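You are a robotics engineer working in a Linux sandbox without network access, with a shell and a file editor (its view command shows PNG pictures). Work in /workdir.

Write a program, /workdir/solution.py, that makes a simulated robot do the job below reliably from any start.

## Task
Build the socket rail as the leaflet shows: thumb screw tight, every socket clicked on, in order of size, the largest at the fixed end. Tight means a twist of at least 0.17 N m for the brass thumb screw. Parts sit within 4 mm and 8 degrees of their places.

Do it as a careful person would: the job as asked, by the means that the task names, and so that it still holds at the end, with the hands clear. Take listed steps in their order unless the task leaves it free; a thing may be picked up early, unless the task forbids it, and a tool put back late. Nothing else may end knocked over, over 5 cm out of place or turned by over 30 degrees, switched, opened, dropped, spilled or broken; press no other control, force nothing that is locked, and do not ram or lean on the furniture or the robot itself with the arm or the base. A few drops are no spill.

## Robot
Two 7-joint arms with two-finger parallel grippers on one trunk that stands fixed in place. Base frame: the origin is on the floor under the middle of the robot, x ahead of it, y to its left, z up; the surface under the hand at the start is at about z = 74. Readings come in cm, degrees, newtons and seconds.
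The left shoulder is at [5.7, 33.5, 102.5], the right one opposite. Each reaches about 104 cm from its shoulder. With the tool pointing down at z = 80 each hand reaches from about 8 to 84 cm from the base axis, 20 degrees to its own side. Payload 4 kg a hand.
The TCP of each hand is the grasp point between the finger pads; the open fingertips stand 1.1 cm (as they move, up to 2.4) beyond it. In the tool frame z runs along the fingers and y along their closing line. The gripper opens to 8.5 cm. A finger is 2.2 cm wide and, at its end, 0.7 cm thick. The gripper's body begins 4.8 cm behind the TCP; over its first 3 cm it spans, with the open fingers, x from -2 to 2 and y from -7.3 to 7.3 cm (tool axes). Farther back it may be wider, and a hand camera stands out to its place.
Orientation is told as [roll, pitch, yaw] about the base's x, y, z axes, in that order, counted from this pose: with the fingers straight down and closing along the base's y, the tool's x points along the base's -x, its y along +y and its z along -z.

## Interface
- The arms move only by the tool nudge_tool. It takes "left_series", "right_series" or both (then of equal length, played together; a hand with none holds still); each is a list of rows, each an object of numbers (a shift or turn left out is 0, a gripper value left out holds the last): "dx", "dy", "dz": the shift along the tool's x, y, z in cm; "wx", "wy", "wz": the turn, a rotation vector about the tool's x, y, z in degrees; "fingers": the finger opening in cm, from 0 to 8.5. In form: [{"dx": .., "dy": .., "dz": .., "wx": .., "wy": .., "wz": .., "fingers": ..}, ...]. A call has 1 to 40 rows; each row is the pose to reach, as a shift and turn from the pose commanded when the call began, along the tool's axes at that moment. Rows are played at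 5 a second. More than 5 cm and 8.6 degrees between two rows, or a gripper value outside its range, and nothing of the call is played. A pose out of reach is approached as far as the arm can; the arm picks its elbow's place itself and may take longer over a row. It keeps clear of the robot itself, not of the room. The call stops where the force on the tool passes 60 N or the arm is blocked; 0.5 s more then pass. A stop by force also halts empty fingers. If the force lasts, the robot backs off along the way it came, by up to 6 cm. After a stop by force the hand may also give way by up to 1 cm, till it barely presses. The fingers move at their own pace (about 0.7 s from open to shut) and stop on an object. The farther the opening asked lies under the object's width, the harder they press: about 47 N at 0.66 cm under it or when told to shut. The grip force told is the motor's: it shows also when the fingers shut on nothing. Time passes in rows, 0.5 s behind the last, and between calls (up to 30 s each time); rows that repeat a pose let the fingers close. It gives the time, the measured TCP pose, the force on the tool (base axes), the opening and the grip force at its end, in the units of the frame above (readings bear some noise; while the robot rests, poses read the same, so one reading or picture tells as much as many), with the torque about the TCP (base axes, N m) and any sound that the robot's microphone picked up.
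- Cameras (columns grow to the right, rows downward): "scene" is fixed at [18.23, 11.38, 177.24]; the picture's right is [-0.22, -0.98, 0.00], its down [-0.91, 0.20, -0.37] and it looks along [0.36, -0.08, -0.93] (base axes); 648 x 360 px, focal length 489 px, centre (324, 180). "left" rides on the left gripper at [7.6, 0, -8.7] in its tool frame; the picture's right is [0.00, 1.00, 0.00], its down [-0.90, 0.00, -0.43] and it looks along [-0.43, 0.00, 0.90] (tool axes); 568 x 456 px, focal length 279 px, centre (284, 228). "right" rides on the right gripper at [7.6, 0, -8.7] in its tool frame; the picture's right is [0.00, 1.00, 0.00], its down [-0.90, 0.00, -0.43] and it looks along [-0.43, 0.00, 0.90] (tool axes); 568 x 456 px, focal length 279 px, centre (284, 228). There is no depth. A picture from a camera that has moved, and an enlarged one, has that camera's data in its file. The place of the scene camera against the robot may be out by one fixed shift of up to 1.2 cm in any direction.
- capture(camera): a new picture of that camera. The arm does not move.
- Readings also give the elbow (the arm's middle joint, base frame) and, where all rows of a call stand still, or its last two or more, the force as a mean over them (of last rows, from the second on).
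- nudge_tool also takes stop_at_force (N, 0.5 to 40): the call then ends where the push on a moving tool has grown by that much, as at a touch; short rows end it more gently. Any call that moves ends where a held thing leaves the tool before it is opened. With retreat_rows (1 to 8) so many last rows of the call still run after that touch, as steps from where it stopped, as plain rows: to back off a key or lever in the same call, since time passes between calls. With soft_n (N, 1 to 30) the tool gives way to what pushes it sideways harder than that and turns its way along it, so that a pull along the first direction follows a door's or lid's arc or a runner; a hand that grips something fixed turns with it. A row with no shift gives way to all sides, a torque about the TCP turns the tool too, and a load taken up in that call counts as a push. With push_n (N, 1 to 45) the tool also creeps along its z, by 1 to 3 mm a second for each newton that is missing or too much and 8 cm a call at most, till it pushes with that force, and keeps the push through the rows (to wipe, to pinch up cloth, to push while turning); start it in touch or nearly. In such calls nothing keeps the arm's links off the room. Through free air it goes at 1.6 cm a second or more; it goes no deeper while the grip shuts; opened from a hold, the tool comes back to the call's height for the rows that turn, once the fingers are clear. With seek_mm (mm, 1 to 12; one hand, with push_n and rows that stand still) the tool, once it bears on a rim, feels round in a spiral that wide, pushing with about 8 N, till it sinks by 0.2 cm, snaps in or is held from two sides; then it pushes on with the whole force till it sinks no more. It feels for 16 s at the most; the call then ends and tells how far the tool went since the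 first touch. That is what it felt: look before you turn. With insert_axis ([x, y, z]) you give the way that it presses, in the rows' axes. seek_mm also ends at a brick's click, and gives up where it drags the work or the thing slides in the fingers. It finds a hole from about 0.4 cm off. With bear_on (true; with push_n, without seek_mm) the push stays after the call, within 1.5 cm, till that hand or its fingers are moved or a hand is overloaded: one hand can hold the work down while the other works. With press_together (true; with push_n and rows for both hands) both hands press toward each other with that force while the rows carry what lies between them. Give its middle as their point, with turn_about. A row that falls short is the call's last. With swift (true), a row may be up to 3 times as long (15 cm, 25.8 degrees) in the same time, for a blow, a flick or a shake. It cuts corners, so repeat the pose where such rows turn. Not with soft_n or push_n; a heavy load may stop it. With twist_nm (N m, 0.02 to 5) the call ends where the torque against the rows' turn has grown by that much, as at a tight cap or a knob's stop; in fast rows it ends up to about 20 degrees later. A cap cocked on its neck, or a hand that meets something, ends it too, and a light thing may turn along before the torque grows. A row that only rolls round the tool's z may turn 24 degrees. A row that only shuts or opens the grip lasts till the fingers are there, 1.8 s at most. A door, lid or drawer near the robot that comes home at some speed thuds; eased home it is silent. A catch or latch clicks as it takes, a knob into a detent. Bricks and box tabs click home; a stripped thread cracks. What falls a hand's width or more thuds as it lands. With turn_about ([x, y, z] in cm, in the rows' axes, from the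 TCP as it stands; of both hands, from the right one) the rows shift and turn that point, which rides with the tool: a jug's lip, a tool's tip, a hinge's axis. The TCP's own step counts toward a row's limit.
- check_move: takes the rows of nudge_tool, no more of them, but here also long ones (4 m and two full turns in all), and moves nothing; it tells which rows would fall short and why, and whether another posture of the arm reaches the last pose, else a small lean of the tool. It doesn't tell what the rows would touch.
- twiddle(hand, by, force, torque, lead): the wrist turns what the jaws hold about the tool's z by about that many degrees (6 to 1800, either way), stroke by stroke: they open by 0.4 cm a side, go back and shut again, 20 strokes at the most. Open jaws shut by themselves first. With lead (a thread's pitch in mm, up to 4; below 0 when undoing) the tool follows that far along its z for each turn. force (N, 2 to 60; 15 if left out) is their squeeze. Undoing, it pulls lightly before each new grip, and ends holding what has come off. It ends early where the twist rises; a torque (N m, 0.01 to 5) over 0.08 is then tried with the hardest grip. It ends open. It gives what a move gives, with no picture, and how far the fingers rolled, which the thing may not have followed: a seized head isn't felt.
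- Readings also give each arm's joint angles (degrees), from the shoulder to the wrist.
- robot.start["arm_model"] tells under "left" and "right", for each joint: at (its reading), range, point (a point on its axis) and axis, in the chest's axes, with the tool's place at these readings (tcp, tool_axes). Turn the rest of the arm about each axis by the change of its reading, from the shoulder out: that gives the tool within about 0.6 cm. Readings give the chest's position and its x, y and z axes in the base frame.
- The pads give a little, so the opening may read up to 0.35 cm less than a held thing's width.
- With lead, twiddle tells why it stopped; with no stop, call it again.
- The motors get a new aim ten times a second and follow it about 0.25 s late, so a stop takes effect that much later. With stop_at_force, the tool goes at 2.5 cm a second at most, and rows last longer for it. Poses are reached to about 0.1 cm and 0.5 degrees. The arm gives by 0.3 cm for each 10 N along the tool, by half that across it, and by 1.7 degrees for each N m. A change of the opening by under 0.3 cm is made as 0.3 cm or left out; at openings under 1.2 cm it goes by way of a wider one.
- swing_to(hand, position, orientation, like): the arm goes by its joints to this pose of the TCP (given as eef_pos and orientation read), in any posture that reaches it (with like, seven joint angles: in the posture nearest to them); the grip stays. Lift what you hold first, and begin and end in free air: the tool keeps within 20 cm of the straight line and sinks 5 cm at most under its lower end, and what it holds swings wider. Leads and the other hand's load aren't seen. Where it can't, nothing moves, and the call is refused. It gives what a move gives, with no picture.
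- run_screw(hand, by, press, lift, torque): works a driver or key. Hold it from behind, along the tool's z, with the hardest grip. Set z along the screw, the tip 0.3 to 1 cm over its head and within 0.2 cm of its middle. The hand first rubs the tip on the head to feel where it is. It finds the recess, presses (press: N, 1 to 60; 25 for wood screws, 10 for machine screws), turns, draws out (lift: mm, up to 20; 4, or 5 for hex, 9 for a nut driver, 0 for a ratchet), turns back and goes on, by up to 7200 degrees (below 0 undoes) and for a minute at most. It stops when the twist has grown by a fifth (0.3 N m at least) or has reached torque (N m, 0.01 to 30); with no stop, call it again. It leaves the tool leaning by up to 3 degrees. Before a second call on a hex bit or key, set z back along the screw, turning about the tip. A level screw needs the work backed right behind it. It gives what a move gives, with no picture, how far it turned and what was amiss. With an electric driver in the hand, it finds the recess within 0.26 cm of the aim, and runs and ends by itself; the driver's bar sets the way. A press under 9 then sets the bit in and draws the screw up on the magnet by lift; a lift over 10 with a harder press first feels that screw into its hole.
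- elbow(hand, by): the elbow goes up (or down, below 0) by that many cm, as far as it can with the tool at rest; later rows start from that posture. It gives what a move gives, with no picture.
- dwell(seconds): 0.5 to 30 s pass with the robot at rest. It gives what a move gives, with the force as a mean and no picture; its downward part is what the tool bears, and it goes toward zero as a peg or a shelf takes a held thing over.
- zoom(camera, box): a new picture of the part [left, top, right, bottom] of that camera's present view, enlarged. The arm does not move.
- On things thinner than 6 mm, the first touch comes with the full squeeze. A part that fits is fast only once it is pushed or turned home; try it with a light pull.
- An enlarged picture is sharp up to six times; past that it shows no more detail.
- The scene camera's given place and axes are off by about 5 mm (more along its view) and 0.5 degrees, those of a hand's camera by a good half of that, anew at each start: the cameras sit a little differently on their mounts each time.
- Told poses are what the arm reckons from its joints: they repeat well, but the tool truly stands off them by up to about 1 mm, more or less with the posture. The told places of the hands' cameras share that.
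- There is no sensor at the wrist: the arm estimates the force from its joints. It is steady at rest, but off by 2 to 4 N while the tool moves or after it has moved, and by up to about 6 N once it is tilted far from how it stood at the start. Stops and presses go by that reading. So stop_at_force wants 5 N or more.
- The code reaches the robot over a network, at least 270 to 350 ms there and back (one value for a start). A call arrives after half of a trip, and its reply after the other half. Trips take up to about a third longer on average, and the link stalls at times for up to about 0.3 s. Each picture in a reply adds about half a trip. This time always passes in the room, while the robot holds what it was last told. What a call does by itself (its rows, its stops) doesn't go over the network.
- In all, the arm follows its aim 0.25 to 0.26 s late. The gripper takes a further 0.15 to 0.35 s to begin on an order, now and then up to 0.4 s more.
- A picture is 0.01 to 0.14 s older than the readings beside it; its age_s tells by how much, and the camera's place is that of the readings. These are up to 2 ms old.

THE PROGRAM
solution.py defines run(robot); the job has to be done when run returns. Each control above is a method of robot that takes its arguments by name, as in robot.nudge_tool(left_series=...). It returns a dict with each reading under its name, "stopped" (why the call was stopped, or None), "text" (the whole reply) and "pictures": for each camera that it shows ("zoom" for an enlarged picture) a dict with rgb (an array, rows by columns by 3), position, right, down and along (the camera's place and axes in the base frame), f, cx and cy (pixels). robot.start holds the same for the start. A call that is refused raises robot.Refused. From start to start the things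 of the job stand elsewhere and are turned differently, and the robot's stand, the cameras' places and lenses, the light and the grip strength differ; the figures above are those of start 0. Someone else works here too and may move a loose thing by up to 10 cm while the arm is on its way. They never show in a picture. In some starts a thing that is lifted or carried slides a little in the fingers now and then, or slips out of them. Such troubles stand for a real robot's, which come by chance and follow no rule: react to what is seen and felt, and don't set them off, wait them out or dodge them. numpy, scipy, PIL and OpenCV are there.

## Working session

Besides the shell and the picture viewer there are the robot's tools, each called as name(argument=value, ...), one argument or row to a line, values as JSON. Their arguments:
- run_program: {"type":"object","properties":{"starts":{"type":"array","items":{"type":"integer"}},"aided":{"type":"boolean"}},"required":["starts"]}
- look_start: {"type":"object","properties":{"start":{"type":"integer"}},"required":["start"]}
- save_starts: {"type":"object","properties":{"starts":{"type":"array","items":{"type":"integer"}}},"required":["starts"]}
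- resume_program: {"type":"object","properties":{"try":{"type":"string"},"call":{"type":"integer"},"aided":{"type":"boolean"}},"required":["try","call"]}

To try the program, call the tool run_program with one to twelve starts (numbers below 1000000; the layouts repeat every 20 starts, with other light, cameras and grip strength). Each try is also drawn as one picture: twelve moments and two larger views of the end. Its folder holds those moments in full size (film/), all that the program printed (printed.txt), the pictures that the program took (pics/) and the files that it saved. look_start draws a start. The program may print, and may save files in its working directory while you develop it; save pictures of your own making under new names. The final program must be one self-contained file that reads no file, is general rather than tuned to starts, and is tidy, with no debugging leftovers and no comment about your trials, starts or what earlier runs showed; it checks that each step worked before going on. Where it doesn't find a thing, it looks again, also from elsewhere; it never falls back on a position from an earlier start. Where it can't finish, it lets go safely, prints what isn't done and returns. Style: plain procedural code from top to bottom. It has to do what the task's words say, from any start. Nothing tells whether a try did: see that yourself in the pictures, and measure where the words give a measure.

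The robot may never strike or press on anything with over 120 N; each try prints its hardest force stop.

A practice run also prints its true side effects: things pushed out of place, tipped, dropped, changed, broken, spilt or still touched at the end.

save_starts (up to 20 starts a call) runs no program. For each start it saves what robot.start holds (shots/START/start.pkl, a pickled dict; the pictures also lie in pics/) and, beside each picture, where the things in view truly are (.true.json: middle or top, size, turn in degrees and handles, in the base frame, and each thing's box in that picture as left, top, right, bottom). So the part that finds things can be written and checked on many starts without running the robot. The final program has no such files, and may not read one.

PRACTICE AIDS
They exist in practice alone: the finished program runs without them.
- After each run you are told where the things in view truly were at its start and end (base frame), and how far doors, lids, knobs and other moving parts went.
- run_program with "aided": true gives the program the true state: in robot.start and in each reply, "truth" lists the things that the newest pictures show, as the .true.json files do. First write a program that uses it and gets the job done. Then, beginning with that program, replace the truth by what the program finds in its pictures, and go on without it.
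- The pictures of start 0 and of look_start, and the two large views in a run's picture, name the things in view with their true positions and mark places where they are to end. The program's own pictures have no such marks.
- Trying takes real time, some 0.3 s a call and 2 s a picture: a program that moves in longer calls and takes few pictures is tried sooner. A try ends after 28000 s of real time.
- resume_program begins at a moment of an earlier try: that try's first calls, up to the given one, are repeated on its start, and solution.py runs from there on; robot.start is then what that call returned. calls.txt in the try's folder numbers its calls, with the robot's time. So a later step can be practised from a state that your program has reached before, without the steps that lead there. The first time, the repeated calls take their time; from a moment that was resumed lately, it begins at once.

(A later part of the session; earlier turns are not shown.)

```bash
cd /workdir && ls && wc -l src/*.py && cat exp.sh
```

```text
bak
dev.py
e1.py
e2.py
e20.py
e21.py
e22.py
e23.py
e3.py
e4.py
e5.py
e6.py
e7.py
e8.py
e9.py
e_fix1.py
e_fix2.py
e_fix3.py
e_fix4.py
e_fix5.py
e_fix6.py
e_fix7.py
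e_fix8.py
ed.py
exp.sh
lg.py
m1.png
m2.png
m3.png
mont.py
o.png
offl.py
pics
runs
sc0.png
sc10.png
shots
shp.py
solution.py
src
start0
t1.py
t10.py
t11.py
t12.py
t13.py
t14.py
t15.py
t16.py
t17.py
t18.py
t19.py
t2.py
t20.py
t21.py
t22.py
t23.py
t24.py
t25.py
t26.py
t27.py
t28.py
t29.py
t3.py
t30.py
t31.py
t32.py
t33.py
t34.py
t35.py
t36.py
t37.py
t38.py
t39.py
t4.py
t40.py
t41.py
t42.py
t43.py
t5.py
t6.py
t7.py
t8.py
t9.py
tmp.pkl
tr.sh
w160.pkl
   52 src/base0.py
   49 src/kin0.py
  127 src/p01_geom.py
  121 src/p02_shapes.py
  158 src/p03_arm.py
  121 src/p04_view.py
   98 src/p05_fit.py
  202 src/p06_find.py
  167 src/p07_move.py
  156 src/p08_look.py
  187 src/p09_plan.py
  123 src/p10_carry.py
  207 src/p11_mount.py
   61 src/p12_run.py
   60 src/x_log.py
 1889 total
#!/bin/bash
cat src/p[0-9]*.py src/x_log.py $@ > solution.py
```

```bash
cd /workdir && cat src/p10_carry.py
```

```text
# ---------------------------------------------------------------- taking and setting down

def forget(part):
    world['parts'] = [other for other in world['parts'] if other is not part]


def grasp(part, hold):
    """Closes the fingers on a part, having seen that it is still there. Returns the hold as it came out."""
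    hand = hold['hand']
    world['place'] = middle(part)
    p, Q = tool_for(hold, part)
    make_way_for(hand)
    set_fingers(hand, 8.5)
    travel(hand, p + HOVER * way_out(Q), Q, hold['posture'])
    seen = refit(hand, part)
    if not seen:
        raise Setback(f'the {part["name"]} is not where it was')
    p, Q = tool_for(hold, seen)
    set_fingers(hand, hold['opening'])
    nudge(hand, p + 3 * way_out(Q), Q, stop_at_force=8)
    nudge(hand, p, Q, stop_at_force=8)
    if distance(tool(hand)[0], p) > 0.3:
        world['misgrips'].append((middle(part), Q[:, 1]))
        raise Setback(f'something is in the way of the fingers at the {part["name"]}')
    width = set_fingers(hand, 0)
    tolerance = hold['width'] - 0.4 if hold.get('rough') else 0.07 if part['kind'] == 'socket' else 0.2
    if abs(width - hold['width'] + 0.04 * max(0, hold['width'] - 2.6)) > tolerance:
        world['misgrips'].append((middle(part), Q[:, 1]))
        raise Setback(f'the fingers closed to {width} cm on the {part["name"]}')
    shift = (p - tool(hand)[0]) @ Q * [1, 0, 1]
    return dict(hold, p=hold['p'] + shift, width=width)


def take(part, hold):
    world['held'] = grasp(part, hold)
    forget(part)
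    p, Q = tool(hold['hand'])
    nudge(hold['hand'], p + 3.5 * way_out(Q), step=1.0)


def let_go(hand, opening, rise=HOVER):
    """Opens the fingers and draws them off upward."""
    world['held'] = None
    set_fingers(hand, opening)
    p, Q = tool(hand)
    nudge(hand, p + rise * way_out(Q), stop_at_force=20)


def carry_to(goal):
    """Brings the held part over its goal. Returns the tool's pose at the goal."""
    hold = world['held']
    hand = hold['hand']
    found = placement(hand, hold, goal, maps_without(None), reading(hand, 'joint angles'))
    if not found:
        raise Setback(f'there is no room to set the {hold["name"]} down')
    p, Q, q = found
    travel(hand, p + 5 * way_out(Q), Q, q)
    return p, Q


def set_down(goal):
    """Sets the held part down by touch and enters it in the map."""
    hold = world['held']
    hand = hold['hand']
    p, Q = carry_to(goal)
    part = carried(hold, p, Q)
    world['place'] = middle(part)
    nudge(hand, p + 1.0 * Z, Q, stop_at_force=8)
    touch_down(hand, p, Q)
    if tool(hand)[0][2] > p[2] + 0.9:
        raise Setback(f'something is in the way of the {hold["name"]}')
    world['parts'].insert(0, dict(part, Q=frame(Z, part['Q'][:, 1])) if goal['tilt'] == 0 else part)
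    let_go(hand, hold['opening'])
    if goal['tilt'] != 0:
        look_at(middle(part))


def move(part, goal, hands):
    """Takes a part to a goal with the first hand that can; tells whether one could."""
    for hand in hands:
        hold = plan_grip(hand, part, goal)
        if hold:
            take(part, hold)
            set_down(goal)
            return True
    return False


def move_aside(part, hand):
    """Takes a part to free ground within the hand's reach, upright if that can be done in one go."""
    tilts = {'socket': (0, 90), 'screw': (90,)}.get(part['kind'], (0, 15, 30, 90))
    hands = sorted(HANDS, key=lambda other: other != hand_for(middle(part)))
    return any(move(part, free_ground(hand, part, tilt), hands) for tilt in tilts + (None,))


def make_handy(part, hand):
    """Moves a part to where it is easier to take, or else one of the parts that hem it in."""
    others = [other for other in world['parts']
              if other['kind'] != 'lump' and distance(middle(other), middle(part)) < 9]
    for other in sorted(others, key=lambda other: distance(middle(other), middle(part))):
        if move_aside(other, hand if other is part else hand_for(middle(other))):
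            return
    raise Setback(f'there is no way to take the {part["name"]}')


def loose(name):
    parts = [part for part in world['parts'] if part['name'] == name]
    if not parts:
        raise Setback(f'the {name} is not to be found')
    return parts


def fetch(name, hand, goal):
    """Takes a part in a hold that suits the goal, standing it up or bringing it nearer first where that is needed."""
    for _ in range(6):
        plans = [(part, plan_grip(hand, part, goal)) for part in loose(name)]
        part, hold = min(plans, key=lambda plan: plan[1]['cost'] if plan[1] else 100 + tilt_of(plan[0]))
        if hold:
            return take(part, hold)
        make_handy(part, hand)
    raise Setback(f'the {name} does not come to lie well')
```

```bash
cd /workdir && cat src/p01_geom.py src/p02_shapes.py src/p03_arm.py
```

```text
"""Builds the socket rail: eight clips, the stop, the thumb screw, then the sockets by size.

Lengths are in cm, angles in degrees. A pose is a place p and a matrix Q whose columns are
the axes of the tool or part, both in the base frame.
"""
from collections import Counter
from functools import lru_cache

import cv2
import numpy as np
from scipy import ndimage
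from scipy.spatial import ConvexHull
from scipy.spatial.transform import Rotation

X, Y, Z = np.eye(3)
FINGERS_DOWN = np.diag([-1.0, 1.0, -1.0])
HANDS = ('left', 'right')
SIDE = {'left': 1, 'right': -1}

# What is known: the robot and its last reading, the arms' models and the cameras' calibration ('pads'),
# the rail's pose, the loose 'parts', the 'mounted' ones, the 'held' one and the 'place' last worked at.
world = {}


class Setback(Exception):
    """A step did not work out."""


# ---------------------------------------------------------------- geometry

def unit(v):
    v = np.asarray(v, float)
    return v / (np.linalg.norm(v, axis=-1, keepdims=True) + 1e-12)


def turn(axis, degrees=1.0):
    """The rotation by so many degrees for each unit of the axis' length."""
    return Rotation.from_rotvec(np.asarray(axis, float) * degrees, degrees=True).as_matrix()


def turn_of(Q):
    return Rotation.from_matrix(Q).as_rotvec(degrees=True)


def angle(a, b):
    return float(np.degrees(np.arccos(np.clip(unit(a) @ unit(b), -1, 1))))


def heading(v):
    return float(np.degrees(np.arctan2(v[1], v[0])))


def distance(a, b):
    return float(np.linalg.norm(a - b))


def wrap(degrees, period=360):
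    return (degrees + period / 2) % period - period / 2


def frame(z, y):
    """Axes with the given z, and y as near to the given one as can be."""
    z = unit(z)
    x = unit(np.cross(y, z))
    return np.stack([x, np.cross(z, x), z], 1)


def pointing_down(yaw, tilt=0.0):
    """The tool's axes; a positive tilt leans the wrist away from the camera's side."""
    return turn(Z, yaw) @ turn(Y, tilt) @ FINGERS_DOWN


def block(xs, ys, zs):
    return np.array([[x, y, z] for x in xs for y in ys for z in zs], float)


def slab(length, width, corner, zs):
    """The corners of a centred box whose upright edges are cut off."""
    a, b = length / 2, width / 2
    return np.vstack([block((-a, a), (corner - b, b - corner), zs),
                      block((corner - a, a - corner), (-b, b), zs)])


def ring(radius, z, sides=40):
    a = np.arange(sides) * 2 * np.pi / sides
    return np.stack([radius * np.cos(a), radius * np.sin(a), np.full(sides, float(z))], 1)


def lathe(*profile):
    return np.vstack([ring(radius, z) for radius, z in profile])


def depth_in(planes, points):
    """How far each point lies inside a union of convex pieces; negative outside."""
    return -(points @ planes[..., :3].transpose(0, 2, 1) + planes[:, None, :, 3]).max(2).min(0)


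def make_shape(pieces, marks=(), spacing=0.12):
    """A union of convex pieces, with points along its edges and along marked loops."""
    planes, lines = [], []
    for piece in pieces:
        hull = ConvexHull(piece)
        normals = hull.equations[:, :3]
        planes.append(hull.equations[np.unique(hull.equations.round(4), axis=0, return_index=True)[1]])
        for i, others in enumerate(hull.neighbors):
            for j in others[others > i]:
                if normals[i] @ normals[j] < 0.9999:
                    a, b = piece[np.intersect1d(hull.simplices[i], hull.simplices[j])]
                    lines.append((a, b, normals[i], normals[j], normals[i] @ normals[j] < 0.88))
    for loop, normal in marks:
        lines += [(a, b, normal, normal, True) for a, b in zip(loop, np.roll(loop, 1, 0))]
    most = max(map(len, planes))
    planes = np.array([np.resize(p, (most, 4)) for p in planes])
    rows = []
    for a, b, n1, n2, sharp in lines:
        count = max(1, round(np.linalg.norm(b - a) / spacing))
        rows += [np.r_[a + (b - a) * (k + 0.5) / count, unit(b - a), n1, n2, sharp] for k in range(count)]
    rows = np.array(rows)
    real = depth_in(planes, rows[:, :3]) < 0.005
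    for n, other in ((rows[:, 6:9], rows[:, 9:12]), (rows[:, 9:12], rows[:, 6:9])):
        slant = other - n * (n * other).sum(1, keepdims=True)
        beyond = rows[:, :3] + 0.03 * unit(slant)
        seam = (depth_in(planes, beyond - 0.01 * n) > 0.005) & (depth_in(planes, beyond + 0.01 * n) < -0.005)
        real &= ~(seam & (np.linalg.norm(slant, axis=1) > 0.5))
    return {'pieces': pieces, 'planes': planes, 'edges': rows[real]}


# ---------------------------------------------------------------- the kit and its bench
# A part's origin is the middle of its underside, and its z points up when it is mounted.
# The rail's origin is its open end on the board, and its x points to the fixed end.

SOCKET_WIDTHS = np.array([3.5, 3.23, 3.085, 2.9, 2.665, 2.48, 2.35, 2.22])
STEPS = ['clip'] * 8 + ['stop', 'screw'] + [f'socket {size}' for size in (24, 22, 21, 19, 17, 15, 13, 10)]
COLOURS = {'clip': 'red', 'stop': 'dark', 'screw': 'brass', 'socket': 'dark'}
HEIGHTS = {'clip': 2.5, 'stop': 2.2, 'screw': 4.4, 'socket': 3.8}
CLIP_LENGTH, PLATE_TOP, SOCKET_RADIUS = 3.8, 1.2, 1.4
RAIL_LENGTH, RAIL_FLOOR, THREAD_AT, THREAD_DEPTH = 33.4, 0.7, 1.45, 0.4
BOARD_THICKNESS, BOARD_HEIGHT = 1.2, 75.2


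def runner(length):
    """Foot, neck and plate of a part that slides in the rail."""
    return [slab(min(length, 3.7), 2.48, 0.2, (0, 0.43)),
            slab(min(length, 3.75), 1.2, 0, (0.43, 0.83)), slab(length, 2.8, 0.24, (0.83, PLATE_TOP))]


STUD = np.vstack([slab(1.24, 1.24, 0, (PLATE_TOP, 2.32)), slab(0.92, 0.92, 0, (2.5,))])
SCREW_HEAD = [lathe((0.65, 2.6), (0.65, 3.2)), lathe((1.22, 3.2), (1.22, 4.29), (1.11, 4.4))]
CLIP, STOP = runner(CLIP_LENGTH) + [STUD], runner(2.7) + [slab(2.2, 2.4, 0, (PLATE_TOP, 2.2))]
STOP_HOLE = [(ring(0.385, 2.2, 20), Z)]
SHAPES = {
    'clip': make_shape(CLIP),
    'clip top': make_shape(CLIP[2:]),
    'stop': make_shape(STOP, STOP_HOLE),
    'stop top': make_shape(STOP[2:], STOP_HOLE),
    'screw': make_shape([lathe((0.23, 0), (0.29, 0.06), (0.29, 2.6))] + SCREW_HEAD),
    'screw head': make_shape(SCREW_HEAD),
    'socket': make_shape([lathe((SOCKET_RADIUS - 0.1, 0), (SOCKET_RADIUS, 0.1),
                                (SOCKET_RADIUS, 3.7), (SOCKET_RADIUS - 0.1, 3.8))]),
}

LIPS = [np.array([[x, side * y, z] for z in (1.22, 1.43)
                  for x, y in ((0, 1.7), (RAIL_LENGTH, 1.7), (RAIL_LENGTH, 0.85), (0.5, 0.85), (0, 1.03))])
        for side in (1, -1)]
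WALLS = [block((0, RAIL_LENGTH), (side * 1.7, side * 1.48), (RAIL_FLOOR, 1.22)) for side in (1, -1)]
PROFILE = [block((0, RAIL_LENGTH + 1.6), (-1.7, 1.7), (0, RAIL_FLOOR))] + WALLS + LIPS
END_CAP = block((RAIL_LENGTH, RAIL_LENGTH + 1.6), (-1.7, 1.7), (RAIL_FLOOR, 2.3))
LOADING_BLOCK = block((-6.2, -0.04), (-2.2, 2.2), (0, RAIL_FLOOR))
SHAPES['rail'] = make_shape(PROFILE + [END_CAP, LOADING_BLOCK],
                            [(ring(0.3, RAIL_FLOOR, 16) + THREAD_AT * X, Z)], spacing=0.25)

NEST = [block(xs, (side * 1.75, side * 2.85), (0, 1.0)) for xs in ((2.3, 5.6), (29.5, 32.8)) for side in (1, -1)]
NEST.append(block((35.0, 36.3), (-1.6, 1.6), (0, 1.0)))
HOLDER = block((-17.95, -14.95), (0.65, 3.65), (0, 1.3))
BOARD = block((-21.7, 49.9), (-23.2, 8.4), (-BOARD_THICKNESS, 0))
TABLE = block((-45.7, 74.3), (-43.8, 34.2), (-BOARD_THICKNESS - 1, -BOARD_THICKNESS))
LEAFLET = [block((-6.9, 35.5), (-23.6 - 0.2 * z, -40), (-BOARD_THICKNESS, z + 4)) for z in range(0, 25, 4)]
SIDE_WALL = block((74.5, 110), (-70, 70), (-BOARD_THICKNESS, 120))


def fingertip(opening):
    """How far the fingertips stand beyond the TCP."""
    return np.sqrt(5.7 ** 2 - (opening / 2 - 0.55) ** 2) - 3.27


def gripper_pieces(opening):
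    """The fingers and their linkage, in the tool's axes."""
    tip, y = fingertip(opening), opening / 2
    pieces = []
    for side in (1, -1):
        for sections in (((0.81, y, y + 0.66, tip), (1.1, y, y + 0.66, tip - 0.29)),
                         ((1.1, y, y + 0.66, tip - 0.29), (1.1, y, y + 0.66, tip - 3.75)),
                         ((0.75, y + 0.66, y + 1.22, tip - 0.6), (0.75, y + 0.66, y + 1.35, tip - 3.75)),
                         ((1.35, y, y + 1.4, tip - 3.5), (1.4, y, y + 2.9, tip - 4.6)),
                         ((1.7, y * 0.8, y + 2.9, tip - 4.6), (1.95, 0, 7.3, -7.3))):
            faces = [block((-x, x), (side * a, side * b), (z,)) for x, a, b, z in sections]
            pieces.append(np.stack(faces, 1).reshape(8, 3))
    return pieces + [block((-2, 2), (-3.7, 3.7), (-4.8, -10))]


WRIST_PIECES = [block((-2, 2), (-7.3, 7.3), (-7.3, -9.5)), block((-5.2, -2), (-1.5, 1.5), (-8.3, -12)),
                block((2, 9.6), (-1.6, 1.6), (-8.2, -11.6)), block((0, 8), (-4.5, 4.5), (-13.3, -16.7)),
                block((-4.2, 4.2), (-4.2, 4.2), (-10, -28))]


def pad_shape(opening):
    a = np.linspace(0, np.pi / 2, 7)
    tip = fingertip(opening) - 0.01
    outline = [(side * (0.61 + 0.49 * np.cos(t)), tip - 0.49 + 0.49 * np.sin(t)) for side in (1, -1) for t in a]
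    outline += [(side * 1.1, tip - 3.75) for side in (1, -1)]
    return make_shape([np.array([[x, side * (opening / 2 + y), z] for x, z in outline for y in (0, 0.66)])
                       for side in (1, -1)])


def stretched(part):
    return part['Q'] * [part.get('wide', 1), part.get('wide', 1), 1]


def placed(part, points):
    return np.asarray(points, float) @ stretched(part).T + part['p']


def pieces_of(part):
    return [placed(part, piece) for piece in part['shape']['pieces']]


def middle(part):
    return placed(part, Z * (3.6 if part['kind'] == 'screw' else HEIGHTS.get(part['kind'], 0) / 2))


def new_part(kind, centre, Q, wide=1.0):
    part = {'kind': kind, 'name': kind, 'colour': COLOURS[kind], 'shape': SHAPES[kind], 'p': 0, 'Q': Q, 'wide': wide}
    return dict(part, p=centre - middle(part))


def carried(part, p, Q):
    """A part that is given in the axes p, Q, in the base frame."""
    return dict(part, p=p + Q @ part['p'], Q=Q @ part['Q'])


def relative(part, p, Q):
    return dict(part, p=(part['p'] - p) @ Q, Q=Q.T @ part['Q'])


def tilt_of(part):
    return angle(part['Q'][:, 2], Z)


# ---------------------------------------------------------------- the arms

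SAG = 0.017  # cm by which the tool yields away from the shoulder for each newton that it presses down


def make_arm(start, hand):
    model = start['arm_model'][hand]
    chest, origin = np.array(start['chest axes'], float).T, np.array(start['chest position'])
    return {'at': np.array(model['at']), 'range': np.array(model['range']),
            'axis': unit(model['axis'] @ chest.T), 'point': model['point'] @ chest.T + origin,
            'tcp': chest @ model['tcp'] + origin, 'Q': turn(turn_of(chest @ np.array(model['tool_axes']).T))}


def forward(hand, q):
    """For rows of joint angles: the tool's poses, and the joints' places and axes."""
    arm = world['arms'][hand]
    change = np.atleast_2d(q) - arm['at']
    R, shift = np.tile(np.eye(3), (len(change), 1, 1)), 0
    places, axes = [], []
    for j in range(7):
        places.append(R @ arm['point'][j] + shift)
        axes.append(R @ arm['axis'][j])
        R = R @ turn(change[:, j, None] * arm['axis'][j])
        shift = places[-1] - R @ arm['point'][j]
    return R @ arm['tcp'] + shift, R @ arm['Q'], np.stack(places, 1), np.stack(axes, 1)


def inverse(hand, p, Q, q):
    """Joint angles near q that reach the poses, and which of them are usable. With no Q, the wrist keeps its angles."""
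    q, freedom = np.array(q, float), np.array([1, 1, 0, 1, 0, 0, 0] if Q is None else [1, 1, 0.05, 1, 1, 1, 1])
    size = 3 if Q is None else 6
    for _ in range(12):
        now, R, places, axes = forward(hand, q)
        error = np.c_[(p - now) / 30, np.radians(turn_of((R if Q is None else Q) @ R.transpose(0, 2, 1)))][:, :size]
        if np.abs(error).max() < 1e-4:
            break
        J = np.concatenate([np.cross(axes, now[:, None] - places) / 30, axes], 2)[..., :size] * freedom[:, None]
        step = (J @ np.linalg.solve(J.transpose(0, 2, 1) @ J + 1e-4 * np.eye(size), error[..., None]))[..., 0] * freedom
        q += np.degrees(step / np.maximum(1, np.abs(step).max(1, keepdims=True) / 0.4))
    low, high = world['arms'][hand]['range'].T
    return q, (np.abs(error).max(1) < 2e-3) & (q > low + 4).all(1) & (q < high - 4).all(1) & (q[:, 3] > 12)


def postures(hand, p, Q, swivel=0.0):
    """Elbow-up joint angles for the poses, the elbow swung inward by swivel, and which are usable."""
    tcp, upright, places, axes = (v[0] for v in forward(hand, np.zeros(7)))
    upper, fore, tool_length = np.diff([places[1, 2], places[3, 2], places[5, 2], tcp[2]])
    wrist = p - tool_length * Q[:, :, 2] - places[1]
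    span, along = np.minimum(np.linalg.norm(wrist, axis=1, keepdims=True), upper + fore - 0.1), unit(wrist)
    up = unit(Z - along[:, 2:] * along)
    swivel = np.radians(SIDE[hand] * swivel)
    foot = (upper ** 2 - fore ** 2 + span ** 2) / (2 * span)
    rise = np.sqrt(np.maximum(upper ** 2 - foot ** 2, 1e-4))
    z = unit(foot * along + rise * (np.cos(swivel) * up + np.sin(swivel) * np.cross(along, up)))
    forearm = unit(span * along - upper * z)
    y = unit(np.cross(z, forearm))
    shoulder = np.stack([np.cross(y, z), y, z], 2)
    bend = np.degrees(np.arccos(np.clip((z * forearm).sum(1), -1, 1)))
    rest = (shoulder @ turn(bend[:, None] * Y)).transpose(0, 2, 1) @ Q @ upright.T
    q = np.c_[Rotation.from_matrix(shoulder).as_euler('ZYZ', degrees=True), bend,
              Rotation.from_matrix(rest).as_euler('ZYZ', degrees=True)]
    for flipped, j in ((np.abs(q[:, 2]) > 90, 0), (np.abs(q[:, 4]) > 115, 4)):
        q[flipped, j:j + 3] = q[flipped, j:j + 3] * [1, -1, 1] + [180, 0, 180]
    q, usable = inverse(hand, p, Q, wrap(q * np.sign(axes.sum(1))))
    return q, usable & (np.abs(q[:, 5]) > 12) & (np.abs(q[:, 5]) < 110) & (np.abs(q[:, 6]) < 165)


def command(name, **arguments):
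    try:
        reply = getattr(world['robot'], name)(**arguments)
    except world['robot'].Refused as refusal:
        if 'like' in arguments:
            world['refused'].append(arguments['like'])
        raise Setback(f'{name} was refused: {refusal}')
    if 'left_eef_pos' in reply:
        world['reading'] = reply
    world['clicked'] |= 'snap' in reply['text']
    held = world['held']
    if held and name != 'dwell' and 'left the tool' in reply['text']:
        command('dwell', seconds=1)
    if held and reading(held['hand'], 'grip_width') < 0.3:
        world['place'] = np.r_[middle(carried(held, *tool(held['hand'])))[:2], BOARD_HEIGHT + 1.5]
        world['held'] = None
        raise Setback(f'the {held["name"]} slipped out of the fingers')
    return reply


def reading(hand, name):
    return np.array(world['reading'][f'{hand}_{name}'], float)


def tool(hand):
    Q = Rotation.from_euler('xyz', reading(hand, 'orientation'), degrees=True).as_matrix()
    return reading(hand, 'eef_pos'), Q @ FINGERS_DOWN


def play(hand, ways, **options):
    """Plays one row for each shift and turn in the tool's axes."""
    rows = [dict(zip(('dx', 'dy', 'dz', 'wx', 'wy', 'wz'), way.tolist())) for way in ways]
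    return command('nudge_tool', **{hand + '_series': rows}, **options)


def nudge(hand, p, Q=None, step=3.0, **options):
    """Moves the tool along a straight line."""
    here, axes = tool(hand)
    way = np.r_[(p - here) @ axes, np.zeros(3) if Q is None else turn_of(axes.T @ Q)]
    count = int(min(39, max(np.linalg.norm(way[:3]) / step, np.linalg.norm(way[3:]) / 7))) + 1
    return play(hand, np.linspace(way / count, way, count), **options)


def touch_down(hand, p, Q):
    """Lowers the tool gently until it touches, at the pose or just under it. An early touch is tried once more."""
    for force in (6, 11):
        touch = nudge(hand, p - 0.15 * Z, Q, step=0.3, stop_at_force=force)['stopped']
        if tool(hand)[0][2] < p[2] + 0.4:
            break
    if touch:
        nudge(hand, tool(hand)[0] + 0.1 * Z)


def twist(hand, force, degrees, about):
    """Pushes along the tool's z while turning about the vertical through a point of the tool."""
    way = np.r_[0, 0, 0, degrees * Z @ tool(hand)[1]]
    play(hand, np.outer((0.5, 1, 1, 1, 1), way), push_n=force, turn_about=about.tolist())


def press(hand, force, wiggle):
    """Presses straight down, making up for the arm's sag, and circles a little so that nothing jams."""
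    p, Q = tool(hand)
    inward = unit((world['arms'][hand]['point'][1] - p) * [1, 1, 0])
    shift = SAG * (force - max(0, reading(hand, 'ft_force')[2])) * inward
    way = np.vstack([shift / 2, shift + ring(wiggle, 0, 7), shift, shift]) @ Q
    play(hand, np.pad(way, ((0, 0), (0, 3))), push_n=force)


def settle(hand, p, Q):
    """Brings the tool closely to a pose in free air."""
    for tolerance in (0.07, 0.1, 0.13):
        here, axes = tool(hand)
        if distance(p, here) > tolerance or np.linalg.norm(turn_of(axes.T @ Q)) > 0.8:
            nudge(hand, p, Q, stop_at_force=15)
    if distance(p, tool(hand)[0]) > 0.3:
        raise Setback('the hand did not reach its pose')


def set_fingers(hand, opening):
    if min(opening, reading(hand, 'grip_width')) < 8.4:
        command('nudge_tool', **{hand + '_series': [{'fingers': float(np.clip(opening, 0, 8.5))}]})
    return float(reading(hand, 'grip_width'))


def swing(hand, p, Q, q):
    orientation = Rotation.from_matrix(Q @ FINGERS_DOWN).as_euler('xyz', degrees=True)
    reply = command('swing_to', hand=hand, position=p.tolist(), orientation=orientation.tolist(), like=q.tolist())
    if np.linalg.norm(p - tool(hand)[0]) > 1.0:
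        raise Setback(f'the {hand} arm fell short: {reply["stopped"]}')
```

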